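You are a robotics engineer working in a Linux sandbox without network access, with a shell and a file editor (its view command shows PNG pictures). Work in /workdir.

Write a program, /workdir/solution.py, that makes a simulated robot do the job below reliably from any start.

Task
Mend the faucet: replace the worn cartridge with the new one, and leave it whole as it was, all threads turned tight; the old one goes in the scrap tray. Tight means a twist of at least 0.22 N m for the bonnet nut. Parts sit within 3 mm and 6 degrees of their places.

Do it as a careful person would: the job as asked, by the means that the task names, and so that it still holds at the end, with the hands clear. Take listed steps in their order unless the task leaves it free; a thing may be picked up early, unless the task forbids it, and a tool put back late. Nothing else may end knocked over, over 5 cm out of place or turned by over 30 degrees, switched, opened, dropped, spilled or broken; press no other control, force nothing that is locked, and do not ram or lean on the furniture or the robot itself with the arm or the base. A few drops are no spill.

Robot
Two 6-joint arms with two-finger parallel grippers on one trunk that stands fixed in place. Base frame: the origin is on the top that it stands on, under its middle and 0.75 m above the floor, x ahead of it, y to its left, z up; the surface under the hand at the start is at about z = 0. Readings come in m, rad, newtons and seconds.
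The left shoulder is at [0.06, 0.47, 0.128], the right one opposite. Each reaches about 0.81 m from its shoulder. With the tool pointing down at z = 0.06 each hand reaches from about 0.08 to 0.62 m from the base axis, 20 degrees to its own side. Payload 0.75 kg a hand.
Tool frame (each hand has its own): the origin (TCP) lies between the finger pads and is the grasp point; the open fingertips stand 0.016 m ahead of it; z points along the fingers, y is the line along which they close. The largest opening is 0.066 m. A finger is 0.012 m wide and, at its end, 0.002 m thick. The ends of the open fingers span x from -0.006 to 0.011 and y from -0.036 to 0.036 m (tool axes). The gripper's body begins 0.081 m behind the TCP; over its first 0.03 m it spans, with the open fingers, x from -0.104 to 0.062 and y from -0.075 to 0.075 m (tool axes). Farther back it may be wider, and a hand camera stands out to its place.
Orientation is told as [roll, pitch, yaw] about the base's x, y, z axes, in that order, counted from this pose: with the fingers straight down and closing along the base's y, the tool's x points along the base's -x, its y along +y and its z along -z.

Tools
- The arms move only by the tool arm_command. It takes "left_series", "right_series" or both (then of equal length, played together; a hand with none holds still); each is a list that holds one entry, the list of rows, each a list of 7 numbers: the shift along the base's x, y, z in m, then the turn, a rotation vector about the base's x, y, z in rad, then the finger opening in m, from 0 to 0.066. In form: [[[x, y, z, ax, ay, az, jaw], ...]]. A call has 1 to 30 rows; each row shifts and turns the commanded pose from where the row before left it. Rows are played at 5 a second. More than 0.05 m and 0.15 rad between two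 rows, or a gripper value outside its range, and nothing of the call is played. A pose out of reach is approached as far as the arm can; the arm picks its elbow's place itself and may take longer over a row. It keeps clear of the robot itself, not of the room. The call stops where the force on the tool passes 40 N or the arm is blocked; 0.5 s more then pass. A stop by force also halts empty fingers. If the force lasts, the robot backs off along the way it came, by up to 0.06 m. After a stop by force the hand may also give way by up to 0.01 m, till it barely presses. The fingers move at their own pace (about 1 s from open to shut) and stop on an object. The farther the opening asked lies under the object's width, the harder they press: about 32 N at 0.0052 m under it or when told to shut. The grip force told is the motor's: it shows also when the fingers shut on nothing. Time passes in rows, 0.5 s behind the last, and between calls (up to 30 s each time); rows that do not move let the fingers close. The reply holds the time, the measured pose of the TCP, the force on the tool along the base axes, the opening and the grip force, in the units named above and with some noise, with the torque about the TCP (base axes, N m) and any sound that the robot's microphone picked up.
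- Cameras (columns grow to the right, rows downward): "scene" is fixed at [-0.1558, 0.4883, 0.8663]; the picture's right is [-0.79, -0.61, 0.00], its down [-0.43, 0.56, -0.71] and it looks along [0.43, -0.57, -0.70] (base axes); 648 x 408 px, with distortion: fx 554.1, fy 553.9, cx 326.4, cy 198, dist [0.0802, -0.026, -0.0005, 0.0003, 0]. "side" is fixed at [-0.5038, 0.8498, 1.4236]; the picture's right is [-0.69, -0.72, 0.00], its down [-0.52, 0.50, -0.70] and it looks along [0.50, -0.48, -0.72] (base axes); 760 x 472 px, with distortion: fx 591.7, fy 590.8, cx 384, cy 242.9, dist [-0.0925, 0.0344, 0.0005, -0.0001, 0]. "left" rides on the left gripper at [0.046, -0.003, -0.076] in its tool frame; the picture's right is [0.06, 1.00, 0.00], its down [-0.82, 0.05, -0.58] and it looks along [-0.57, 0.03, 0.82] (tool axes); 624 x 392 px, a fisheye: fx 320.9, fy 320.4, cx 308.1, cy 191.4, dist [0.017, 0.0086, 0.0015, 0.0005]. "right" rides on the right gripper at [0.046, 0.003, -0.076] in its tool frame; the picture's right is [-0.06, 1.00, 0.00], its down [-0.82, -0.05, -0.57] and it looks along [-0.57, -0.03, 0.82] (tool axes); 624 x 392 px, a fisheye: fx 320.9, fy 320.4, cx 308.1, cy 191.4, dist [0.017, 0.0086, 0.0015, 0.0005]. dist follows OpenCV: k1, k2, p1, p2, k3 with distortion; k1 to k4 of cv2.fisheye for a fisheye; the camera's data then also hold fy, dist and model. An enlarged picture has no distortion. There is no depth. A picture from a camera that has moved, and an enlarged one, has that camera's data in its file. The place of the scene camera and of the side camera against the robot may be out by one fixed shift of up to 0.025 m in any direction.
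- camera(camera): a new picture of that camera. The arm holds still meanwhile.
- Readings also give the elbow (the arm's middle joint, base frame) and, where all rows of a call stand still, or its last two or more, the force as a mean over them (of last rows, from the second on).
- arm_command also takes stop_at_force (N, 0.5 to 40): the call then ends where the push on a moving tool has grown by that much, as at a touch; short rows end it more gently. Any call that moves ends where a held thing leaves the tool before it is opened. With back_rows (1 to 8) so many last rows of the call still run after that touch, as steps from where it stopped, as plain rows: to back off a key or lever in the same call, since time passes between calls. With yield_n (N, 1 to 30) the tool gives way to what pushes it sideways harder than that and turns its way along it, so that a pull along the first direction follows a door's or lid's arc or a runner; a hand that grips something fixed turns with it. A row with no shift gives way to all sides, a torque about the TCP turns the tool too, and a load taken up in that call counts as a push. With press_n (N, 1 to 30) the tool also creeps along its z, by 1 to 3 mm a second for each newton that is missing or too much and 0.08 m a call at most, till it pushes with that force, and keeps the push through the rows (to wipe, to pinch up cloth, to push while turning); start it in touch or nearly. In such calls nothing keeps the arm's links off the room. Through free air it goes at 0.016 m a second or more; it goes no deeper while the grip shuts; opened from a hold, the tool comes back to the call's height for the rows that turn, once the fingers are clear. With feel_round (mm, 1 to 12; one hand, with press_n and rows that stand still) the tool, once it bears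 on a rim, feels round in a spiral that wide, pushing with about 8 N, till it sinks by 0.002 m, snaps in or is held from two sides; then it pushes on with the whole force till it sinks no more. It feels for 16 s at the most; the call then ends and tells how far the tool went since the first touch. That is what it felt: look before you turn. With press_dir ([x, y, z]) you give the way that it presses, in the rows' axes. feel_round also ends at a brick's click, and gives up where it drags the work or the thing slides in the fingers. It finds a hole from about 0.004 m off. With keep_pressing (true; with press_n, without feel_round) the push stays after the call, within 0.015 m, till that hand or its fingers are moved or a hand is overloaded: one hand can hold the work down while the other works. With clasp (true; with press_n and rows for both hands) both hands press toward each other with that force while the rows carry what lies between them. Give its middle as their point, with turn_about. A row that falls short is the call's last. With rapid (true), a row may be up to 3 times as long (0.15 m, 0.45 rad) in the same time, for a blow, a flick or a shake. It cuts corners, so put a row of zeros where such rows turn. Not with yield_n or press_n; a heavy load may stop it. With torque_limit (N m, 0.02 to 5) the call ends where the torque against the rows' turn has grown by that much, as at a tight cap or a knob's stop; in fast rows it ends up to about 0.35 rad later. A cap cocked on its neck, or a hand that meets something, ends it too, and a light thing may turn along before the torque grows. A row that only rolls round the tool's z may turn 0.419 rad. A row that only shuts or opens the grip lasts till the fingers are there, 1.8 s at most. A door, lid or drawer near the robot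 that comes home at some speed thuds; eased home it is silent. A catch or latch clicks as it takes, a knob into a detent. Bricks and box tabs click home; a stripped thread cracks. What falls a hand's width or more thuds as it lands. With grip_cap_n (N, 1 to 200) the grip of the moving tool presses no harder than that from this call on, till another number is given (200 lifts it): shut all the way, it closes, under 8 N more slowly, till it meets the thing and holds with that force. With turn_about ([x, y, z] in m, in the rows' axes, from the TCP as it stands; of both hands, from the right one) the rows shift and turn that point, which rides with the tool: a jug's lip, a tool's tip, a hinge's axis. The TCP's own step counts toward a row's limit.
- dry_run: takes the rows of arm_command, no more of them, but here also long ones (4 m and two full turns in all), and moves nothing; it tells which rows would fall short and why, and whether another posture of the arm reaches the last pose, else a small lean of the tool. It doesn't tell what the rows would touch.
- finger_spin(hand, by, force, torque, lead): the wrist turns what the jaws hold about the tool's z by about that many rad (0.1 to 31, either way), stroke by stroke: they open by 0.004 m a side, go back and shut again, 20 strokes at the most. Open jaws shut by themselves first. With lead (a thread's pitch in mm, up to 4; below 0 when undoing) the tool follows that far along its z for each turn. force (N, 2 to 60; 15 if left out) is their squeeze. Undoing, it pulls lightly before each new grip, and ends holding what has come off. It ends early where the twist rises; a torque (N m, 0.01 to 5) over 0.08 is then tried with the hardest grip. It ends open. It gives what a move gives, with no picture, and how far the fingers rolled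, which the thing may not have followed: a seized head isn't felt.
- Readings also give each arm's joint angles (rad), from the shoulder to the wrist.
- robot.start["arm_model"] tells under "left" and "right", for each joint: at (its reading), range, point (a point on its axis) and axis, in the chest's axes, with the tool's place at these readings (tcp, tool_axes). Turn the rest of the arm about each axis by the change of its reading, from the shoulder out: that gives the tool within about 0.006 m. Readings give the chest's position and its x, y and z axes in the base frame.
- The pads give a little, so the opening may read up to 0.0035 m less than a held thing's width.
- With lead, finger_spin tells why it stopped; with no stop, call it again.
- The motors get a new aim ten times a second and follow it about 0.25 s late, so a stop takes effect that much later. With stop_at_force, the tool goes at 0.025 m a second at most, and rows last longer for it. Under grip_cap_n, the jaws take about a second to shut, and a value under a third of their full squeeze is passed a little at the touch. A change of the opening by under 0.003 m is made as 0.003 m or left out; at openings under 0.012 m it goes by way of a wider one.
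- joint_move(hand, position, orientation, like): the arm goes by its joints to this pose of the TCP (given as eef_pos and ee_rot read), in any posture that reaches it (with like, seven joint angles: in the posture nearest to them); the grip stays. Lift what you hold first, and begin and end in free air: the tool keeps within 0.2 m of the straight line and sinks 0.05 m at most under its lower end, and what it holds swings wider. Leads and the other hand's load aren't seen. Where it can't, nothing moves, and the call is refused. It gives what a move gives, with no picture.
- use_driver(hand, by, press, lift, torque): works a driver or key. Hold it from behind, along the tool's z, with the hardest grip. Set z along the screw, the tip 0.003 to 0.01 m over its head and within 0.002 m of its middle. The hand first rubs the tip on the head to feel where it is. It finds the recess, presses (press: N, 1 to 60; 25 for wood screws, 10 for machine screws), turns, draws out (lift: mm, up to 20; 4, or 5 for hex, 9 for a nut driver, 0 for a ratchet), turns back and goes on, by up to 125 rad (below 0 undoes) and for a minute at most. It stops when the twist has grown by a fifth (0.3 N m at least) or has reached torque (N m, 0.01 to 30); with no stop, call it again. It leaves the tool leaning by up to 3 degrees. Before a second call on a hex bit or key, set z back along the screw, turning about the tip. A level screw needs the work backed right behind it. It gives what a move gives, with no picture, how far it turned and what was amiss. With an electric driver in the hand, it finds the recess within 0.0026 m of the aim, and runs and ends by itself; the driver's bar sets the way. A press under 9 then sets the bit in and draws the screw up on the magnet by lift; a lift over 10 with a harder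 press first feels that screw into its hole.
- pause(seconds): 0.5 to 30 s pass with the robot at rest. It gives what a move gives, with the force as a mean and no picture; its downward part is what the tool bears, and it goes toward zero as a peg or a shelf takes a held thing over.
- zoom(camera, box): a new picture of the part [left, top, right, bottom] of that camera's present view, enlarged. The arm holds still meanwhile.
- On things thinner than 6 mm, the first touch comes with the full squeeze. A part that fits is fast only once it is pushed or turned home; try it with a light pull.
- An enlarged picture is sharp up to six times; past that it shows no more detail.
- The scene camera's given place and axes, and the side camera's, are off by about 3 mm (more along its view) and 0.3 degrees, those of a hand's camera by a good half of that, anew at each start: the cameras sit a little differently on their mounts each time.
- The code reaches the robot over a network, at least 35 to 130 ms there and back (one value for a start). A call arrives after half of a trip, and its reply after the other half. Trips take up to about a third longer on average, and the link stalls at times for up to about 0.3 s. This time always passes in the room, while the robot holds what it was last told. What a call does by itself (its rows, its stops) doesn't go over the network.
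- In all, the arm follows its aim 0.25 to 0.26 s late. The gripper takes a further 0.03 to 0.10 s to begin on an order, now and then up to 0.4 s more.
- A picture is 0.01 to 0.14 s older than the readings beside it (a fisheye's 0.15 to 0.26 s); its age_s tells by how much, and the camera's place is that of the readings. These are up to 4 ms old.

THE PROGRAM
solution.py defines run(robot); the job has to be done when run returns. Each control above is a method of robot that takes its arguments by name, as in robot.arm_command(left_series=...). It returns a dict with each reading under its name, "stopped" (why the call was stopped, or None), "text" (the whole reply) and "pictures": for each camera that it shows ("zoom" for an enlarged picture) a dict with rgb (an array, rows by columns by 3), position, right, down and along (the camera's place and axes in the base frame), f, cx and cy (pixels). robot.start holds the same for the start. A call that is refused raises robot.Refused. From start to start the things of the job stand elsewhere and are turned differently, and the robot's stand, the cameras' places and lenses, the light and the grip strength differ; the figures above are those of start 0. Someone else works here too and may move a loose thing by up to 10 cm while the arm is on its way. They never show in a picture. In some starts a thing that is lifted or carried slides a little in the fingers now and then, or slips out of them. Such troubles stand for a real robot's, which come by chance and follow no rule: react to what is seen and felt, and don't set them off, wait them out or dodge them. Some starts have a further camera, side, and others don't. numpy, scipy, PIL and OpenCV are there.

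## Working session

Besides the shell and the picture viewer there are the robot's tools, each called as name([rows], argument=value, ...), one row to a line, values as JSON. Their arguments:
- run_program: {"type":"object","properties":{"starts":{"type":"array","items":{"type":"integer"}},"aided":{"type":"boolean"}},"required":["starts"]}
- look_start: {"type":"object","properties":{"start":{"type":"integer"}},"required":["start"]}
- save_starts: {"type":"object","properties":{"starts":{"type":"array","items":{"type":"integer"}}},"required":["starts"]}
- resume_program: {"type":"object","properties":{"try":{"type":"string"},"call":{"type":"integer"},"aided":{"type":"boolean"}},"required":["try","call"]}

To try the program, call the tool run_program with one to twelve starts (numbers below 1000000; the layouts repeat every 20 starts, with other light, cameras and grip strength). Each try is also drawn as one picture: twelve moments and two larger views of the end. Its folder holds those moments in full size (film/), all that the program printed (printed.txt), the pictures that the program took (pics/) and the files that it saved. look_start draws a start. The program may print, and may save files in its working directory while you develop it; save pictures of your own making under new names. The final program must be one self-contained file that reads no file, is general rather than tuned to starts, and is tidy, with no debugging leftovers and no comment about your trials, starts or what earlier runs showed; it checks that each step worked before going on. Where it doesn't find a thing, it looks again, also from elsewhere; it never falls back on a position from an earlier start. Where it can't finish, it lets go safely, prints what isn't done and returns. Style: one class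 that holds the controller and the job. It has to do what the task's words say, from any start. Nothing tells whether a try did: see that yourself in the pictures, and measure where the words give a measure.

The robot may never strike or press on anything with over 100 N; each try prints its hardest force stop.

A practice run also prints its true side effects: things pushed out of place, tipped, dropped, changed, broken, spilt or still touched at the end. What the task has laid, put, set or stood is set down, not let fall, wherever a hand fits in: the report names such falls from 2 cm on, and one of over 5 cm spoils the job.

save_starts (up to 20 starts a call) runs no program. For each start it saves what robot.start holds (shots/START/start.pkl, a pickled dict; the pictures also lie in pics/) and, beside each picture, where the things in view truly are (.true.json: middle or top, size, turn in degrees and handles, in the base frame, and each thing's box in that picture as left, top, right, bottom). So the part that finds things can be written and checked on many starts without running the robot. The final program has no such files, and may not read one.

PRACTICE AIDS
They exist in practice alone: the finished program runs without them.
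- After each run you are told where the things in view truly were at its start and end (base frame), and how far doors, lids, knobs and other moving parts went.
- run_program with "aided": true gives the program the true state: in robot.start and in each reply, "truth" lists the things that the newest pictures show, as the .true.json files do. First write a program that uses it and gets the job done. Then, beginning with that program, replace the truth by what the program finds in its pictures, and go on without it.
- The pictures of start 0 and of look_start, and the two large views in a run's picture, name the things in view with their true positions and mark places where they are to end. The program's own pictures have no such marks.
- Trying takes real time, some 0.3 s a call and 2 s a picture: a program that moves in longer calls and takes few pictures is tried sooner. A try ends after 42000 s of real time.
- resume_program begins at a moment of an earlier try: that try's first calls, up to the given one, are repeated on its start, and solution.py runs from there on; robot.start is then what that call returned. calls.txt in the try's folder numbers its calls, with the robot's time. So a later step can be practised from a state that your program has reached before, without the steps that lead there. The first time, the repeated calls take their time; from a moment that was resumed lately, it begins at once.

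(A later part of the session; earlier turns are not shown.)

```bash
cd /workdir; cat sol.py
```

```text
"""Replaces the cartridge of a mixer faucet, guided by the two hand cameras."""
import itertools

import cv2
import numpy as np
from scipy.spatial.transform import Rotation

SIDE = {"left": 1, "right": -1}
DOWN = np.diag([-1.0, 1.0, -1.0])
UP = np.array([0.0, 0.0, 1.0])
JOINTS = [0, 1, 3, 4, 5, 6]
OPEN = 0.066

# Survey stations: x, distance to the hand's own side, z, turn inward and lean in degrees.
STATIONS = [(0.15, 0.32, 0.28, 0, -15), (0.22, 0.24, 0.24, 10, 25), (0.31, 0.32, 0.25, 55, 0),
            (0.24, 0.22, 0.29, 95, 0), (0.32, 0.12, 0.23, 120, 0), (0.31, 0.09, 0.23, 45, 0),
            (0.19, 0.08, 0.25, 5, 0), (0.24, 0.07, 0.23, -40, 0), (0.27, 0.13, 0.27, -90, 0)]


def rot(vector):
    return cv2.Rodrigues(np.asarray(vector, float))[0]


def rotvec(matrix):
    return Rotation.from_matrix(matrix).as_rotvec()


def facing(yaw, lean=0.0):
    """Tool axes with the fingers down and the camera looking along yaw."""
    return rot([0, 0, yaw]) @ rot([0, -lean, 0]) @ DOWN


def unit(vectors):
    return vectors / (np.linalg.norm(vectors, axis=-1, keepdims=True) + 1e-12)


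def lattice(reach, step, dimensions=2):
    """Shifts on a square grid about zero."""
    line = np.arange(-round(reach / step), round(reach / step) + 1) * step
    return np.pad(list(itertools.product(line, repeat=dimensions)), ((0, 0), (0, 3 - dimensions)))


def box_lines(back, front, side, height):
    """The upper edges of a box, and the lower ones with the way that their faces look."""
    corners = [(back, -side), (front, -side), (front, side), (back, side)]
    pairs = list(zip(corners, corners[1:] + corners, [(0, -1, 0), (1, 0, 0), (0, 1, 0), (-1, 0, 0)]))
    return [((*a, height), (*b, height)) for a, b, _ in pairs] + [((*a, 0), (*b, 0), way) for a, b, way in pairs]


def heading(axes):
    return np.arctan2(-axes[0, 1], axes[1, 1])


def stacked(*levels):
    """One shape made of several, each raised by a height."""
    whole = dict(levels[0][0], rings=[], solids=[], screens=[], lines=[])
    for shape, z in levels:
        whole["rings"] += [(radius, height + z, *middle) for radius, height, *middle in shape.get("rings", [])]
        for kind in ("solids", "screens"):
            whole[kind] += [(radius, low + z, high + z) for radius, low, high in shape.get(kind, [])]
        whole["lines"] += [(a + z * UP, b + z * UP, *way) for a, b, *way in shape.get("lines", [])]
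    return whole


PLATE = [(0.029, 0.064), (0.029, -0.05), (0.02, -0.07), (0, -0.078), (-0.02, -0.07), (-0.029, -0.05),
         (-0.029, 0.064), (-0.017, 0.076), (0.017, 0.076)]
BODY = {"lines": box_lines(-0.100, 0.0448, 0.0897, 0.0235)
        + [((*a, 0.03), (*b, 0.03)) for a, b in zip(PLATE, PLATE[1:] + PLATE)],
        "screens": [(0.028, 0.03, 0.088)], "colour": "wood", "patch": (-0.045, 0.024, 0.07), "turns": 72}
TRAY = {"lines": box_lines(-0.05, 0.05, 0.06, 0.025), "colour": "red", "patch": (0, 0.015, 0.052), "turns": 36}
CARTRIDGE = {"rings": [(0.0172, 0.044), (0.012, 0.044), (0.012, 0.0585), (0.004, 0.0585), (0.0038, 0.076)],
             "solids": [(0.0175, 0, 0.044), (0.012, 0.044, 0.0585), (0.004, 0.0585, 0.076)],
             "seat": 0.066, "grip": 0.063, "width": 0.024}
PARTS = {
    "worn cartridge": dict(CARTRIDGE, colour="other", patch=(0, 0.03, 0.02)),
    "new cartridge": dict(CARTRIDGE, colour="blue", patch=(0, 0.03, 0.018), sink=0.003),
    "nut": {"rings": [(0.0235, 0.024), (0.013, 0.024)], "solids": [(0.0245, 0, 0.023)],
            "seat": 0.090, "grip": 0.022, "width": 0.049, "colour": "brass", "patch": (0, 0.02, 0.025)},
    "dome": {"rings": [(0.026, 0.030), (0.013, 0.034)], "solids": [(0.028, 0, 0.028)],
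             "seat": 0.088, "grip": 0.024, "width": 0.056, "colour": "other", "patch": (0, 0.025, 0.028)},
    "lever": {"rings": [(0.0172, 0.0255), (0.0027, 0.0275, 0, 0.005), (0.0027, 0.0275, 0, -0.005)],
              "solids": [(0.02, 0, 0.022)], "turns": 72,
              "seat": 0.126, "grip": 0.021, "width": 0.040, "colour": "other", "patch": (-0.01, 0.025, 0.024)}}
TRANSIT = 0.2
CELL = 0.004
TABLE = np.dstack(np.meshgrid(np.arange(0, 0.62, CELL), np.arange(-0.62, 0.62, CELL), [0.0], indexing="ij"))


class Mender:
    def __init__(self, robot):
        self.robot = robot
        self.now = robot.start
        self.chain = {}
        for hand in SIDE:
            model = robot.start["arm_model"][hand]
            chest = np.array(robot.start["chest position"])
            self.chain[hand] = (np.array(model["at"])[JOINTS], unit(np.array(model["axis"])[JOINTS]),
                                np.array(model["point"])[JOINTS] + chest, np.array(model["tcp"]) + chest,
                                Rotation.from_matrix(np.array(model["tool_axes"]).T).as_matrix())
        # Per hand: six joint offsets, then the shift and turn of the camera on its mount.
        self.error = {hand: np.zeros(12) for hand in SIDE}
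        self.height_error = {hand: 0.0 for hand in SIDE}
        self.aim = {hand: self.reading(hand) for hand in SIDE}
        self.jaw = {hand: OPEN for hand in SIDE}
        self.clear, self.table_tone = {}, {}
        self.fitted = ["worn cartridge", "nut", "dome", "lever"]
        self.places = {}
        self.held = {}

    # ---- kinematics ----

    def forward(self, hand, angles):
        """TCP, tool axes and Jacobian at these joint angles."""
        at, axes, points, tcp, tool = self.chain[hand]
        turn, shift, moved_axes, moved_points = np.eye(3), np.zeros(3), [], []
        for axis, point, change in zip(axes, points, angles - at):
            moved_axes.append(turn @ axis)
            moved_points.append(turn @ point + shift)
            step = rot(axis * change)
            shift = shift + turn @ (point - step @ point)
            turn = turn @ step
        place = turn @ tcp + shift
        return place, turn @ tool, np.vstack([np.cross(moved_axes, place - moved_points).T, np.transpose(moved_axes)])

    def inverse(self, hand, place, axes):
        angles = np.array(self.now[hand + "_joint angles"])[JOINTS]
        for _ in range(40):
            here, turn, jacobian = self.forward(hand, angles)
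            miss = np.r_[place - here, rotvec(axes @ turn.T)]
            if np.abs(miss).max() < 1e-6:
                break
            step = np.linalg.solve(jacobian.T @ jacobian + 1e-5 * np.eye(6), jacobian.T @ miss)
            angles += step * min(1.0, 0.4 / np.abs(step).max())
        return angles

    def reading(self, hand):
        axes = Rotation.from_euler("xyz", self.now[hand + "_ee_rot"]).as_matrix() @ DOWN
        return np.array(self.now[hand + "_eef_pos"]), axes

    def corrected(self, hand, angles):
        place, axes, _ = self.forward(hand, angles + self.error[hand][:6])
        return place - self.height_error[hand] * UP, axes

    def pose(self, hand):
        """Where the tool truly is."""
        return self.corrected(hand, self.inverse(hand, *self.reading(hand)))

    def as_read(self, hand, place, axes):
        """What the readings will tell when the tool truly has this pose."""
        angles = self.inverse(hand, place + self.height_error[hand] * UP, axes)
        return self.forward(hand, angles - self.error[hand][:6])[:2]

    # ---- motion ----

    def play(self, hand, shift=(0, 0, 0), turn=(0, 0, 0), rows=1, rest=0, **options):
        """Shifts and turns the commanded pose in equal rows."""
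        shift, turn = np.asarray(shift, float), np.asarray(turn, float)
        series = [[*map(float, np.r_[shift, turn] / rows), self.jaw[hand]]] * rows + [[0.0] * 6 + [self.jaw[hand]]] * rest
        self.aim[hand] = self.aim[hand][0] + shift, rot(turn) @ self.aim[hand][1]
        for first in range(0, len(series), 30):
            self.now = self.robot.arm_command(**{hand + "_series": [series[first:first + 30]]}, **options)
            if self.now["stopped"]:
                self.aim[hand] = self.reading(hand)
                break
        return self.now["stopped"]

    def move(self, hand, place, axes, speed=0.03, rest=0):
        """Changes the command by what lies between the tool and its goal."""
        here, now_axes = self.reading(hand)
        goal, goal_axes = self.as_read(hand, np.asarray(place, float), axes)
        shift, turn = goal - here, rotvec(goal_axes @ now_axes.T)
        rows = int(max(np.linalg.norm(shift) / speed, np.linalg.norm(turn) / 0.14)) + 1
        return self.play(hand, shift, turn, rows, rest)

    def stand_aside(self, hand):
        self.move(hand, [0.24, 0.48 * SIDE[hand], 0.28], facing(0))

    def shoulder(self, hand):
        return self.chain[hand][2][1]

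    def bearing(self, hand, place):
        offset = place - self.shoulder(hand)
        return np.arctan2(offset[1], offset[0]), np.hypot(*offset[:2])

    def reach(self, hand, height, lean=0.0):
        """How far from its shoulder the tool gets at this height, with the elbow still bent."""
        rise = height + 0.2 * np.cos(lean) - self.shoulder(hand)[2]
        return np.sqrt(0.592 ** 2 - rise ** 2) + 0.2 * np.sin(lean)

    def least_lean(self, hand, place):
        distance = self.bearing(hand, place)[1]
        return next((lean for lean in np.radians(np.arange(0, 50, 3)) if self.reach(hand, 0.19, lean) > distance), 0.9)

    def force(self, hand):
        return self.now[hand + "_ft_force"][2]

    def steer(self, hand, goal, axes, step):
        """One step up or down toward a goal, with most of the side error taken out."""
        here, turn = self.pose(hand)
        miss = goal - here
        self.move(hand, here + [0.65 * miss[0], 0.65 * miss[1], np.clip(miss[2], -step, step)],
                  rot(0.6 * rotvec(axes @ turn.T)) @ turn, speed=0.004)

    def descend(self, hand, goal, axes):
        """Goes straight down to a goal by the readings; False if the tool comes to bear on something."""
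        forces = []
        for _ in range(70):
            miss = goal - self.pose(hand)[0]
            if miss[2] > -0.001:
                return True
            self.steer(hand, goal, axes, 0.003 if miss[2] > -0.015 else 0.006)
            forces.append(self.force(hand))
            if forces[-1] > max(11, np.median(forces) + 6):
                break
        return False

    def travel(self, hand, goal, axes):
        """Up to the transit height, across, and down to the goal."""
        here, turn = self.pose(hand)
        if np.linalg.norm((goal - here)[:2]) > 0.02:
            if here[2] < TRANSIT - 0.015:
                self.move(hand, [*here[:2], TRANSIT + 0.005], turn)
            if goal[2] < TRANSIT - 0.02:
                self.move(hand, [*goal[:2], TRANSIT], axes)
        self.move(hand, goal, axes, rest=1)

    def grip(self, hand, opening):
        self.jaw[hand] = opening
        self.play(hand)
        return self.now[hand + "_opening"]

    def roll(self, hand, angle, rise=0.0, pace=0.3, **options):
        """Turns the last joint alone; a positive angle is counterclockwise from above."""
        return self.play(hand, rise * UP, -angle * self.aim[hand][1][:, 2], int(abs(angle) / pace) + 1, **options)

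    # ---- cameras ----

    def look(self, hand):
        picture = self.robot.camera(camera=hand)["pictures"][hand]
        place, axes = self.reading(hand)
        camera_axes = Rotation.from_matrix(np.array([picture[k] for k in ("right", "down", "along")]).T).as_matrix()
        return {"hand": hand, "rgb": picture["rgb"], "angles": self.inverse(hand, place, axes),
                "mount": (axes.T @ (picture["position"] - place), axes.T @ camera_axes),
                "focus": np.array([picture["f"], picture["fy"]]), "centre": np.array([picture["cx"], picture["cy"]]),
                "dist": np.array(picture["dist"], float),
                "clear": self.clear.get(hand)}

    def camera_pose(self, view):
        error = self.error[view["hand"]]
        place, axes = self.corrected(view["hand"], view["angles"])
        return place + axes @ (view["mount"][0] + error[6:9]), axes @ rot(error[9:]) @ view["mount"][1]

    @staticmethod
    def pixels(view, points):
        """Fisheye projection of points given in the camera's own axes."""
        radius = np.hypot(points[..., :1], points[..., 1:2]) + 1e-9
        angle = np.arctan2(radius, points[..., 2:])
        square, k = angle * angle, view["dist"]
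        angle = angle * (1 + square * (k[0] + square * (k[1] + square * (k[2] + square * k[3]))))
        return points[..., :2] * (angle / radius) * view["focus"] + view["centre"]

    def project(self, view, points):
        place, axes = self.camera_pose(view)
        return self.pixels(view, (points - place) @ axes)

    @staticmethod
    def rays(view, pixels):
        flat = (pixels - view["centre"]) / view["focus"]
        angles = np.linspace(0, 1.5, 600)
        bent = angles * np.polyval(np.r_[view["dist"][::-1], 1], angles ** 2)
        angle = np.interp(np.linalg.norm(flat, axis=-1), bent, angles)[..., None]
        return np.concatenate([unit(flat) * np.sin(angle), np.cos(angle)], -1)

    def calibrate(self, views):
        """Fits the joint offsets and camera mounts so that the rays of matched features meet."""
        sift = cv2.SIFT_create(1200, contrastThreshold=0.015, enable_precise_upscale=True)
        features, matches = [], []
        for view in views:
            keys, marks = sift.detectAndCompute(cv2.cvtColor(view["rgb"], cv2.COLOR_RGB2GRAY), None)
            spots = np.array([key.pt for key in keys])
            features.append((spots, np.sqrt(marks / marks.sum(1, keepdims=True)), self.rays(view, spots)))
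        for (i, a), (j, b) in itertools.combinations(enumerate(features), 2):
            distance = 2 - 2 * a[1] @ b[1].T
            best, second = np.partition(distance, 1, axis=1)[:, :2].T
            partner = distance.argmin(1)
            good = (best < 0.55 * second) & (np.linalg.norm(a[0] - b[0][partner], axis=1) > 6)
            matches.append((np.full(good.sum(), i), np.full(good.sum(), j), a[2][good], b[2][partner[good]]))
        first, second, rays_a, rays_b = map(np.concatenate, zip(*matches))

        def misses(error):
            self.error = dict(zip(SIDE, error.reshape(2, 12)))
            places, axes = map(np.array, zip(*map(self.camera_pose, views)))
            a, b = np.einsum("nij,nj->ni", axes[first], rays_a), np.einsum("nij,nj->ni", axes[second], rays_b)
            base = places[second] - places[first]
            scale = np.sqrt((np.cross(a, base) ** 2).sum(1) + (np.cross(b, base) ** 2).sum(1))
            return views[0]["focus"][0] * (np.cross(a, b) * base).sum(1) / scale

        prior = np.tile(np.r_[0.03, 0.01, 0.01, 0.06, 0.03, 0.06, [0.002] * 3, [0.003] * 3], 2) ** -2
        error = np.zeros(24)
        for width in np.repeat([12, 5, 2, 1, 0.5, 0.3], 3):
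            miss = misses(error)
            weight = 1 / (1 + (miss / width) ** 2) ** 2 / (3 * width) ** 2
            slope = np.array([(misses(error + step) - miss) / 1e-6 for step in np.eye(24) * 1e-6])
            error = error - np.linalg.solve(slope * weight @ slope.T + np.diag(prior), slope @ (weight * miss) + prior * error)
< truncated lines 306-351 >
....arccos(radius / distance)
                line(*([radius * np.cos(angle), radius * np.sin(angle), z] for z in (low, high)))
        for start, end, *outward in shape.get("lines", []):
            if not outward or (eye - start) @ outward[0] > 0.01:
                line(start, end)
        points, ways = np.concatenate(points), np.concatenate(ways)
        seen, ray = np.ones(len(points), bool), eye - points
        for radius, low, high in shape.get("solids", []) + shape.get("screens", []):
            enter, leave = np.maximum((low - points[:, 2]) / ray[:, 2], 0), (high - 3e-4 - points[:, 2]) / ray[:, 2]
            nearest = -(points[:, :2] * ray[:, :2]).sum(1) / ((ray[:, :2] ** 2).sum(1) + 1e-12)
            closest = points[:, :2] + ray[:, :2] * np.clip(nearest, enter, leave)[:, None]
            seen &= (leave <= enter) | (np.linalg.norm(closest, axis=1) > radius - 3e-4)
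        return points[seen], ways[seen]

    def sight(self, shape, view, place, axes, eye=None):
        """Edge points of a shape at this pose, as offsets from its place, with their normals in the picture."""
        eye, eye_axes = eye or self.camera_pose(view)
        points, ways = self.outline(shape, axes.T @ (eye - place))
        points, ways = points @ axes.T, ways @ axes.T
        pixels = self.pixels(view, (place + points - eye) @ eye_axes)
        along = unit(self.pixels(view, (place + points + 1e-4 * ways - eye) @ eye_axes) - pixels)
        inside = self.sample(view["clear"], pixels[None])[0] > 0.99
        return points[inside], pixels[inside], along[inside, ::-1] * [1, -1]

    def strength(self, view, pixels, normals, blur):
        edges = self.sample(self.edge_map(view, blur), pixels)
        return edges[..., 0] * (normals[:, 0] ** 2 - normals[:, 1] ** 2) + edges[..., 1] * 2 * normals.prod(1)

    def scan(self, shape, views, place, axes, shifts, blur):
        """Mean edge strength of the shape at each of these shifts from a pose."""
        total, count = np.zeros(len(shifts)), 30
        for view in views:
            eye, eye_axes = self.camera_pose(view)
            points, _, normals = self.sight(shape, view, place, axes, (eye, eye_axes))
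            if len(points):
                pixels = self.pixels(view, ((place + points - eye) @ eye_axes) + (shifts @ eye_axes)[:, None])
                total += self.strength(view, pixels, normals, blur).sum(1)
                count += len(points)
        return total / count

    def refine(self, shape, views, place, axes, free, frame=np.eye(3)):
        """Pulls the shape's edges onto those in the pictures; free gives the play of the three shifts and turns."""
        offsets, gone = np.arange(-5, 5.1, 0.5), np.zeros(6)
        prior = np.diag((np.array(free) + 1e-7) ** -2)
        eyes = [self.camera_pose(view) for view in views]
        for width in (3, 2, 1.5, 1.2, 1, 1):
            matrix, vector = prior.copy(), -prior @ gone
            for view, eye in zip(views, eyes):
                points, pixels, normals = self.sight(shape, view, place, axes, eye)
                if not len(points):
                    continue
                profile = self.strength(view, pixels + offsets[:, None, None] * normals, normals, 0).clip(0) ** 3
                profile *= np.exp(-0.5 * (offsets / width) ** 2)[:, None]
                weight = profile.sum(0) / (profile.sum(0) + 0.4) / width ** 2
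                miss = offsets @ profile / (profile.sum(0) + 1e-9)
                steps = np.concatenate([frame.T[:, None] + 0 * points, np.cross(frame.T[:, None], points)])
                moved = self.pixels(view, (place + points + 1e-5 * steps - eye[0]) @ eye[1])
                slope = ((moved - pixels) * normals).sum(2) / 1e-5
                matrix += 0.2 * slope * weight @ slope.T
                vector += 0.3 * slope @ (weight * miss)
            step = np.linalg.solve(matrix, vector)
            place, axes, gone = place + frame @ step[:3], rot(frame @ step[3:]) @ axes, gone + step
        return place, axes, self.scan(shape, views, place, axes, np.zeros((1, 3)), 0.7)[0]

    def colour(self, view, name):
        """Where the picture has this colour, judged against the colour of the table."""
        tone = np.log(cv2.blur(view["rgb"], (3, 3)) + 8.0) - np.log(self.table_tone[view["hand"]] + 8.0)
        red, yellow, light = tone[..., 0] - tone[..., 1], tone[..., 1] - tone[..., 2], tone[..., 1]
        table = (abs(red) < 0.06) & (abs(yellow) < 0.09) & (light > -0.55) & (light < 0.3)
        grey = (red + yellow < -0.04) & (red + yellow > -0.5) & (light < -0.4) & (light > -1.3)
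        return {"table": table, "grey": grey, "other": ~table & ~grey,
                "wood": (red > 0.08) & (red < 0.55) & (yellow > 0.08) & (yellow < 0.7),
                "red": (red > 0.5) & (yellow < 0.3), "blue": red + yellow < -0.55,
                "brass": (yellow > 0.45) & (red < 0.55)}[name].astype(np.float32)

    def plan_view(self, views, name, height):
        """Per table cell, the share of pictures with this colour at that height, and whether any shows the cell."""
        votes, shown = np.zeros((2, *TABLE.shape[:2]))
        for view in views:
            pixels = self.project(view, TABLE + height * UP)
            steep = unit(self.camera_pose(view)[0] - TABLE)[..., 2]
            weight = (self.sample(view["clear"], pixels) > 0.99) * (steep > 0.45) * steep ** 2
            votes += weight * self.sample(self.colour(view, name), pixels)
            shown += weight
        return votes / (shown + 1e-6), shown > 0

    def match(self, shape, views, place, yaws, reach):
        """The best fit of an upright shape within reach of a place: place, yaw and edge strength."""
        near = np.median([np.linalg.norm(self.camera_pose(view)[0] - place) for view in views])
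        shifts = lattice(reach, max(near / 110, reach / 9))
        scores = np.array([self.scan(shape, views, place, rot(yaw * UP), shifts, 2) for yaw in yaws])
        fits = []
        for best in np.argsort(-scores.ravel())[:3]:
            turn, shift = np.unravel_index(best, scores.shape)
            free = [0.004, 0.004, shape.get("sink", 0.001), 0, 0, 0.1 * ("turns" in shape)]
            fits.append(self.refine(shape, views, place + shifts[shift], rot(yaws[turn] * UP), free))
        place, axes, score = max(fits, key=lambda fit: fit[2])
        return place, heading(axes), score

    def search(self, shape, views, floor=0.0):
        """The best fit of an upright shape among the patches of its colour anywhere on the table."""
        ahead, height, radius = shape["patch"]
        share = self.plan_view(views, shape["colour"], floor + height)[0].astype(np.float32)
        rank = cv2.GaussianBlur(share, (0, 0), 0.6 * radius / CELL) - 0.8 * cv2.GaussianBlur(share, (0, 0), 1.2 * radius / CELL)
        peaks = np.argwhere((rank == cv2.dilate(rank, np.ones((11, 11)))) & (rank > 0.05))
        fits = [(None, 0.0, 0.0)]
        for cell in sorted(map(tuple, peaks), key=lambda cell: -rank[cell])[:4]:
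            spot = TABLE[cell] + floor * UP
            best = sorted(views, key=lambda view: -len(self.sight(shape, view, spot, np.eye(3))[0])
                          / np.linalg.norm(self.camera_pose(view)[0] - spot))[:4]
            turns, shifts, tries = shape.get("turns", 1), lattice(0.024, 0.004), []
            for yaw in np.arange(turns) * np.radians(5):
                origin = spot - ahead * rot(yaw * UP)[:, 0]
                scores = self.scan(shape, best, origin, rot(yaw * UP), shifts, 3)
                tries.append((scores.max(), yaw, origin + shifts[scores.argmax()]))
            for _, yaw, origin in sorted(tries, key=lambda entry: -entry[0])[:4]:
                fits.append(self.match(shape, best, origin, [yaw], 0.006))
        return max(fits, key=lambda fit: fit[2])

    def study(self, views):
        """Learns the arms' errors, the fingers' place in the pictures and the table's colour."""
        agreeing = self.calibrate(views)
        for hand in SIDE:
            own = [view for view in views if view["hand"] == hand]
            light = np.array([cv2.blur(view["rgb"].max(2), (3, 3)) for view in own])
            clear = np.sort(light, 0)[-2] > 0.6 * np.median(light[:, :100])
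            self.clear[hand] = cv2.erode(clear.astype(np.float32), np.ones((7, 7)))
            self.table_tone[hand] = np.median([view["rgb"][:110] for view in own], (0, 1, 2))
            for view in own:
                view["clear"] = self.clear[hand]
        return agreeing

    def survey(self):
        views = []
        for hand in SIDE:
            self.stand_aside(hand)
        for hand, side in SIDE.items():
            for x, y, z, turn, lean in STATIONS:
                self.move(hand, [x, side * y, z], facing(-side * np.radians(turn), np.radians(lean)), rest=2)
                views.append(self.look(hand))
            self.stand_aside(hand)
        return views

    def shape(self, name):
        if name == "faucet":
            return stacked((BODY, 0), *[(PARTS[part], PARTS[part]["seat"]) for part in self.fitted])
        return TRAY if name == "scrap tray" else PARTS[name]

    def take_stock(self, views):
        """Finds the things of the job and the free room between them."""
        self.study(views)
        faucet = self.shape("faucet")
        place, yaw, score = self.search(dict(faucet, sink=0.01), views)
        for hand in SIDE:
            own = [view for view in views if view["hand"] == hand]
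            self.height_error[hand] = self.refine(faucet, own, place, rot(yaw * UP), [0.002] * 3 + [0, 0, 0.01])[0][2]
        self.places["faucet"] = self.match(faucet, views, place * [1, 1, 0], [yaw], 0.004)[:2]
        for name in ("scrap tray", "new cartridge"):
            self.places[name] = self.search(self.shape(name), views)[:2]

        def clearance(cells):
            return cv2.distanceTransform(np.pad(cells, 1).astype(np.uint8), cv2.DIST_L2, 5)[1:-1, 1:-1] * CELL

        table, grey = (self.plan_view(views, name, 0.002)[0] > share for name, share in (("table", 0.62), ("grey", 0.4)))
        grey |= self.distance(self.places["new cartridge"][0]) < 0.03
        low = table | grey | (self.distance(self.places["scrap tray"][0]) < 0.09) | (self.distance(place) < 0.145)
        low = cv2.morphologyEx(low.astype(np.uint8), cv2.MORPH_CLOSE, np.ones((5, 5)))
        self.room = {"table": clearance(table), "tray": clearance(grey) - 0.005, "tall": clearance(low)}

    @staticmethod
    def distance(place):
        return np.linalg.norm((TABLE - place)[..., :2], axis=2)

    def parking_spot(self, hand, name):
        """A free place to stand a part, and the yaw of the hand there."""
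        flat = np.maximum(self.room["table"], self.room["tray"])
        for other, (place, yaw) in self.places.items():
            if other in PARTS and other != name:
                flat = np.minimum(flat, self.distance(place) - 0.032)
            if other == "lever" != name:
                flat = np.minimum(flat, self.distance(place - 0.055 * rot(yaw * UP)[:, 0]) - 0.02)
        faucet, arm = self.distance(self.places["faucet"][0]), self.distance(self.shoulder(hand))
        margin = np.min([flat - 0.05, self.room["tall"] - 0.09, faucet - 0.145, self.distance(np.zeros(3)) - 0.15,
                         arm - 0.21, self.reach(hand, TRANSIT) - arm], 0)
        if name == "lever":
            margin = np.minimum(margin, np.roll(flat, round(0.06 / CELL), 0) - 0.02)
        cell = np.unravel_index((np.minimum(margin, 0.012) - 0.05 * faucet).argmax(), margin.shape)
        self.dbg = margin[cell]
        return TABLE[cell] + 0.004 * UP * (self.room["tray"][cell] > 0)

    def grip_yaw(self, hand, name):
        """The hand's yaw over a thing: across the lever's handle, else straight from the shoulder."""
        place, yaw = self.places[name]
        bearing = self.bearing(hand, place)[0]
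        if name in ("faucet", "lever"):
            return bearing + (yaw - bearing + 2.6) % (2 * np.pi) - 2.6 if np.cos(yaw - bearing) > -0.85 else yaw + np.pi
        return bearing

    def find(self, hand, name):
        """Looks at a thing from close by and measures where it stands."""
        shape = self.shape(name)
        place, yaw = self.places[name]
        height = TRANSIT if name in ("faucet", "scrap tray") else place[2] + shape["grip"] + 0.065
        bearing, distance = self.bearing(hand, place)
        over, turn = np.r_[place[:2], height], self.grip_yaw(hand, name)
        if distance > self.reach(hand, height):
            over, turn = over - (distance - self.reach(hand, height) + 0.02) * rot(bearing * UP)[:, 0], bearing
        self.travel(hand, over, facing(turn))
        view = self.look(hand)
        yaws = yaw + np.radians([-4, 0, 4] if "turns" in shape else [0])
        found = self.match(shape, [view], place, yaws, 0.012)
        note(name, (found[0] * 1000).round(1), round(np.degrees(found[1]), 1), round(found[2], 2))
        self.places[name] = np.r_[found[0][:2], place[2]], found[1]

    def take(self, hand, name, lean=0.0):
        thing = "faucet" if name in self.fitted else name
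        part = PARTS[name]
        self.find(hand, thing)
        place, yaw = self.places[thing]
        place = place + part["seat"] * UP * (thing == "faucet")
        axes = facing(self.bearing(hand, place)[0] if "cartridge" in name else self.grip_yaw(hand, thing), lean)
        goal = place + part["grip"] * UP - 0.012 * np.sin(lean) * axes[:, 2] * 1
        self.move(hand, goal + 0.04 * UP, axes)
        reached = self.descend(hand, goal, axes)
        here, turn = self.pose(hand)
        note("miss", ((here - goal) * 1000).round(1), reached)
        self.grip(hand, 0.0)
        after, turn = self.pose(hand)
        offset = turn.T @ (place - after) * [1, 0, 1] + [0, 1, 0] * (turn.T @ (place - goal))
        self.held[hand] = name, offset, turn.T @ rot(yaw * UP)

    def hand_for(self, hand, place, axes):
        """The tool pose that gives the held part this pose."""
        _, offset, inner = self.held[hand]
        turn = axes @ inner.T
        return place - turn @ offset, turn

    def let_go(self, hand):
        here, axes = self.pose(hand)
        self.grip(hand, OPEN)
        del self.held[hand]
        for _ in range(4):
            self.steer(hand, here + 0.05 * UP, axes, 0.011)

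    def set_down(self, hand, place, yaw):
        name = self.held[hand][0]
        goal, axes = self.hand_for(hand, place, rot(yaw * UP))
        self.travel(hand, goal + 0.04 * UP, axes)
        self.descend(hand, goal - 0.004 * UP, axes)
        here, axes = self.pose(hand)
        rest = here + axes @ self.held[hand][1]
        note("set", (rest * 1000).round(1))
        self.places[name] = np.r_[rest[:2], place[2]], yaw
        self.let_go(hand)

    def work(self):
        self.take_stock(self.survey())


def run(robot):
    Mender(robot).work()
```

```bash
cd /workdir; cat dev/d1.py; echo ------; cat dev/hook.py; echo ------; cat mk.sh; echo -----; cat dev/off.py
```

```text
class Dev(Mender):
    def around(s,h,place,z):
        b=s.bearing(h,place)[0]
        for a in (-1.3,1.3):
            s.move(h,np.r_[place[:2],z],facing(b+a),rest=1); s.look(h)
    def pull(s,h,n):
        z=s.pose(h)[0][2]
        for i in range(20):
            s.play(h,.004*UP)
            if s.pose(h)[0][2]-z>n: break
        s.robot.camera(camera='side' if 'side' in s.robot.start['pictures'] else 'scene')
    def work(s):
        s.take_stock(s.survey()); note(s.height_error,s.places)
        h='left' if s.places['faucet'][0][1]>0 else 'right'
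        for name in ('lever','dome','nut'):
            s.travel(h,np.r_[s.places['faucet'][0][:2],.2],facing(0)); s.around(h,s.places['faucet'][0],.2 if name=='lever' else .18)
            s.take(h,name); s.look(h)
            if name=='nut':
                for k in range(5):
                    s.grip(h,OPEN); s.roll(h,s.now[h+'_joint angles'][6]-2.4); s.grip(h,0); s.roll(h,4.8,.0015); s.robot.camera(camera='scene')
                s.grip(h,OPEN); s.roll(h,-2.4); s.grip(h,0)
                p,R=s.pose(h); s.held[h]=(name,s.held[h][1],DOWN.T)
            s.pull(h,.012)
            s.fitted.remove(name); p,R=s.pose(h); s.move(h,np.r_[p[:2],.2],R,speed=.01,rest=1); s.look(h)
            spot=s.parking_spot(h,name); yaw=0 if name=='lever' else s.bearing(h,spot)[0]-heading(R)+heading(R@s.held[h][2])
            s.set_down(h,spot,yaw); s.find(h,name); s.around(h,spot,.085)
        s.travel(h,np.r_[s.places['faucet'][0][:2],.2],facing(0)); s.around(h,s.places['faucet'][0],.18)
        if h=='left': s.stand_aside(h)
        h='right'; lean=s.least_lean(h,s.places['faucet'][0]); note('lean',lean)
        s.take(h,'worn cartridge',lean); s.look(h); s.pull(h,.012); s.fitted=[]
        p,R=s.pose(h); s.move(h,np.r_[p[:2],.19],R,speed=.01,rest=1); s.look(h)
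        s.find(h,'scrap tray'); p,R=s.pose(h); s.set_down(h,s.places['scrap tray'][0]*[1,1,0]+.004*UP,heading(R@s.held[h][2]))
        s.find(h,'faucet'); s.stand_aside(h)
        h='left'; lean=s.least_lean(h,s.places['faucet'][0]); note('lean',lean)
        s.take(h,'new cartridge',lean); s.look(h); s.find(h,'faucet')
------


import pickle as _pk, sys as _sys, io as _io, traceback as _tb, os as _os
np.set_printoptions(precision=4,suppress=True,linewidth=200)
class _Rob:
    def __init__(s,robot,replay=None):
        s._r=robot; s.Refused=getattr(robot,'Refused',Exception); s.old=[]
        if replay:
            s.old=_pk.load(open(f'/workdir/runs/{replay[0]}/log.pkl','rb'))[:replay[1]+1]
        s.start=s.old[0][2] if s.old else robot.start; s.log=[('start',{},s.start)]; s.m=None
    def __getattr__(s,name):
        def f(**k):
            i=len(s.log)
            if i<len(s.old):
                assert s.old[i][0]==name,f'replay differs at {i}: {s.old[i][0]} vs {name}'
                r=s.old[i][2]
            else: r=getattr(s._r,name)(**k)
            s.log.append((name,k,r))
            if name!='camera' and name!='zoom' and s.m is not None:
                h=k.get('hand') or ('left' if 'left_series' in k else 'right'); o=s.m.now; s.m.now=r
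                p,R=s.m.pose(h); s.m.now=o; fr=_sys._getframe(1); st=[]
                while fr and len(st)<4 and fr.f_code.co_name not in('work','run'): st.append(fr.f_code.co_name); fr=fr.f_back
                x=[t for t in r['text'].split('\n') if not t.startswith(('left','right','chest','time'))]
                s.trace.append(f"{i} {h[0]} {'<'.join(st[1:])} p={(p*1000).round(1)} z={np.degrees(R[:2,2]).round(1)} yaw={np.degrees(np.arctan2(-R[0,1],R[1,1])):.1f} F={r[h+'_ft_force']} Tz={r[h+'_wrist_torque'][2]} o={r[h+'_opening']} {x or ''}")
            elif s.m is not None:
                s.trace.append(f"{i} cam {k['camera']} "+' '.join(f"|{t['name'].split()[-1] if 'cart' not in t['name'] else t['name'].split()[0]} {[round(c*1000) for c in t['centre']]} {t['yaw']:.0f} {t['tilt']}" for t in r.get('truth',[]) if 'centre' in t and t['name'] in('spare faucet','new cartridge','worn cartridge','trim dome','mixer lever','bonnet nut')))
            return r
        return f
def note(*a): _R.trace.append('    # '+' '.join(str(x) for x in a))
def run(robot):
    global _R
    _R=r=_Rob(robot,REPLAY); r.trace=[]
    m=(Dev if 'Dev' in globals() else Mender)(r); r.m=m
    try: m.work()
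    except Exception:
        print(_tb.format_exc()[-900:])
    finally:
        _pk.dump(r.log,open('log.pkl','wb')); open('out.txt','w').write('\n'.join(r.trace)+'\n')
------
# usage: bash mk.sh [extra.py] [replay tuple]
cat sol.py ${1:-/dev/null} dev/hook.py > solution.py; echo "REPLAY=${2:-None}" >> solution.py
-----
import sys,pickle,time,os; sys.path.insert(0,'/workdir')
from sol import *
import warnings; warnings.simplefilter("ignore"); os.path.exists("/workdir/m1.png") and os.remove("/workdir/m1.png")
np.set_printoptions(precision=4,suppress=True,linewidth=200)
class Fake:
    def __init__(s,st): s.start=st
    def camera(s,camera): return s.r
def load(run,calib=True,n=18):
    L=pickle.load(open(f'/workdir/runs/{run}/log.pkl','rb')); f=Fake(L[0][2]); m=Mender(f); V=[]
    for i,(nm,k,r) in enumerate(L):
        if 'left_eef_pos' in r: m.now=r
        if nm=='camera' and k['camera'] in SIDE:
            f.r=r; v=m.look(k['camera']); v['i']=i; v['now']=m.now; v['truth']={t['name']:t for t in r.get('truth',[]) if 'centre' in t}; V.append(v)
    m.T={t['name']:t for t in L[0][2].get('truth',[]) if 'centre' in t}
    c=f'/workdir/runs/{run}/cal.pkl'
    if calib:
        if os.path.exists(c): m.error=pickle.load(open(c,'rb'))
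        else: m.calibrate(V[:n]); pickle.dump(m.error,open(c,'wb'))
    return m,V
def mont(ims,cols,w=None,out='/workdir/m1.png'):
    import mont as M; M.mont([np.ascontiguousarray(i[...,::-1]) if i.ndim==3 else np.dstack([i]*3) for i in ims],out,cols,w)
def fingers(V):
    for h in SIDE:
        W=[v for v in V[:18] if v['hand']==h]; g=np.array([cv2.blur(v['rgb'].max(2),(3,3)) for v in W]); top=np.sort(g,0)[-2]
        clear=cv2.erode((top>.6*np.median(g[:,:100])).astype(np.float32),np.ones((9,9)))
        for v in V:
            if v['hand']==h and v['now'][h+'_opening']>.06: v['clear']=clear
def draw(m,shape,v,p,R,k=2,pad=15,im=None):
    pts,uv,n=m.sight(shape,v,p,R); im=cv2.resize(v['rgb'],None,fx=k,fy=k,interpolation=cv2.INTER_CUBIC)
    for u in uv: cv2.circle(im,tuple(int(x) for x in ((u+.5)*k-.5)*16),16,(0,255,0),-1,cv2.LINE_AA,4)
    if not len(uv): return im[:50,:50]
    a=((uv.min(0)-pad)*k).clip(0).astype(int); b=((uv.max(0)+pad)*k).astype(int); return im[a[1]:b[1],a[0]:b[0]]
def sq(im,n=300):
    k=n/max(im.shape[:2]); im=cv2.resize(im,None,fx=k,fy=k,interpolation=cv2.INTER_AREA if k<1 else cv2.INTER_CUBIC); o=np.zeros((n,n,3),np.uint8); o[:im.shape[0],:im.shape[1]]=im[:n,:n]; return o
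def grid(r,st,dims=(0,1)):
    a=np.arange(-r,r+1e-9,st); g=np.zeros((len(a)**len(dims),3)); g[:,list(dims)]=np.array(list(itertools.product(a,repeat=len(dims)))); return g
def ready(run,cal=None):
    m,V=load(cal or run); e=m.error; m.calibrate=lambda v:0; m.study(V[:18])
    if cal: m2,V=load(run,False); m.T=m2.T
    for v in V: v['clear']=m.clear[v['hand']]
    return m,V
def ringmap(m,V,poses,rs,zs,solids=[],middle=[]):
    a=np.linspace(0,2*np.pi,90,endpoint=False); out=np.zeros((len(zs),len(rs)))
    for v,(p,R) in zip(V,poses):
        eye,E=m.camera_pose(v)
        for i,z in enumerate(zs):
            P=np.dstack([np.outer(rs,np.cos(a)),np.outer(rs,np.sin(a)),np.full((len(rs),90),z)])+np.r_[middle or [0,0],0]; T=np.c_[-np.sin(a),np.cos(a),0*a]
            u=m.pixels(v,(P@R.T+p-eye)@E); t=unit(m.pixels(v,((P+1e-4*T)@R.T+p-eye)@E)-u); e=m.sample(m.edge_map(v,0),u)*m.sample(v['clear'],u)[...,None]
            out[i]+=(e[...,0]*(t[...,1]**2-t[...,0]**2)-e[...,1]*2*t[...,0]*t[...,1]).mean(1)/len(V)
    return out
def peaks(a,rs,zs,n=8):
    a=a.astype(np.float32); pk=np.argwhere(a==cv2.dilate(a,np.ones((7,5)))); pk=sorted(map(tuple,pk),key=lambda c:-a[c])[:n]
    return ' '.join(f'({rs[j]*1000:.1f},{zs[i]*1000:.1f}):{a[i,j]:.2f}' for i,j in pk)
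def heat(a,n=400): return sq(np.dstack([(a[::-1]/a.max()*255).clip(0).astype(np.uint8)]*3),n)
```

```bash
cd /workdir; sed -n 300,356p sol.py; ls runs/016_start3 runs/016_start3/pics | head -80; wc -l runs/016_start*/out.txt
```

```text
        for width in np.repeat([12, 5, 2, 1, 0.5, 0.3], 3):
            miss = misses(error)
            weight = 1 / (1 + (miss / width) ** 2) ** 2 / (3 * width) ** 2
            slope = np.array([(misses(error + step) - miss) / 1e-6 for step in np.eye(24) * 1e-6])
            error = error - np.linalg.solve(slope * weight @ slope.T + np.diag(prior), slope @ (weight * miss) + prior * error)
        agreeing = np.abs(misses(error)) < 0.7
        hands = np.array([view["hand"] for view in views])
        self.dbg = [(a, b, int(agreeing[(hands[first] == a) & (hands[second] == b)].sum())) for a, b in (('left','left'),('left','right'),('right','right'))]
        return min(agreeing[(hands[first] == hand) & (hands[second] == hand)].sum() for hand in SIDE)

    # ---- shape matching ----

    @staticmethod
    def edge_map(view, blur):
        """Thin edges as vectors at twice their angle, spread by blur pixels."""
        if "edges" not in view:
            smooth = cv2.GaussianBlur(np.log(view["rgb"].astype(np.float32) + 25), (0, 0), 0.9)
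            gx, gy = (cv2.Sobel(smooth, -1, *way, scale=0.125) for way in ((1, 0), (0, 1)))
            size = np.sqrt((gx * gx + gy * gy).sum(2)) + 1e-6
            gain = (size / cv2.dilate(size, np.ones((3, 3)))) ** 2 / (size * (size + 0.04))
            view["edges"] = {0: np.dstack([(gx * gx - gy * gy).sum(2) * gain, 2 * (gx * gy).sum(2) * gain])}
        if blur not in view["edges"]:
            view["edges"][blur] = cv2.GaussianBlur(view["edges"][0], (0, 0), blur) * np.hypot(1, blur)
        return view["edges"][blur]

    @staticmethod
    def sample(image, pixels):
        if not pixels.size:
            return np.zeros(pixels.shape[:2] + image.shape[2:])
        pixels = pixels.astype(np.float32)
        return cv2.remap(image, pixels[..., 0], pixels[..., 1], cv2.INTER_LINEAR)

    @staticmethod
    def outline(shape, eye):
        """Points and directions of the edges that an eye, given in the shape's own axes, can see."""
        points, ways = [np.zeros((0, 3))], [np.zeros((0, 3))]

        def line(start, end):
            start, end = np.array(start, float), np.array(end, float)
            count = int(np.linalg.norm(end - start) / 0.004) + 2
            points.append(start + np.outer((np.arange(count) + 0.5) / count, end - start))
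            ways.append(np.tile(unit(end - start), (count, 1)))

        for radius, z, *middle in shape.get("rings", []):
            angle = np.linspace(0, 2 * np.pi, int(16 + radius * 1600), endpoint=False)
            points.append(np.c_[np.c_[np.cos(angle), np.sin(angle)] * radius + (middle or 0), angle * 0 + z])
            ways.append(np.c_[-np.sin(angle), np.cos(angle), angle * 0])
        bearing, distance = np.arctan2(eye[1], eye[0]), np.hypot(*eye[:2])
        for radius, low, high in shape.get("solids", []):
            for sign in (1, -1) if distance > 1.15 * radius else ():
                angle = bearing + sign * np.arccos(radius / distance)
                line(*([radius * np.cos(angle), radius * np.sin(angle), z] for z in (low, high)))
        for start, end, *outward in shape.get("lines", []):
            if not outward or (eye - start) @ outward[0] > 0.01:
                line(start, end)
        points, ways = np.concatenate(points), np.concatenate(ways)
        seen, ray = np.ones(len(points), bool), eye - points
runs/016_start3:
calls.txt
film
film.png
log.pkl
out.txt
pics
printed.txt
solution.py

runs/016_start3/pics:
000_left.json
000_left.png
000_right.json
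000_right.png
000_scene.json
000_scene.png
000_side.json
000_side.png
005_left.json
005_left.png
007_left.json
007_left.png
010_left.json
010_left.png
012_left.json
012_left.png
014_left.json
014_left.png
017_left.json
017_left.png
019_left.json
019_left.png
021_left.json
021_left.png
024_left.json
024_left.png
028_right.json
028_right.png
030_right.json
030_right.png
032_right.json
032_right.png
035_right.json
035_right.png
037_right.json
037_right.png
040_right.json
040_right.png
042_right.json
042_right.png
044_right.json
044_right.png
047_right.json
047_right.png
052_left.json
052_left.png
055_left.json
055_left.png
057_left.json
057_left.png
073_left.json
073_left.png
081_side.json
081_side.png
083_left.json
083_left.png
106_left.json
106_left.png
109_left.json
109_left.png
111_left.json
111_left.png
116_left.json
116_left.png
119_left.json
119_left.png
121_left.json
121_left.png
137_left.json
   322 runs/016_start0/out.txt
   319 runs/016_start3/out.txt
   333 runs/016_start9/out.txt
   974 total
```

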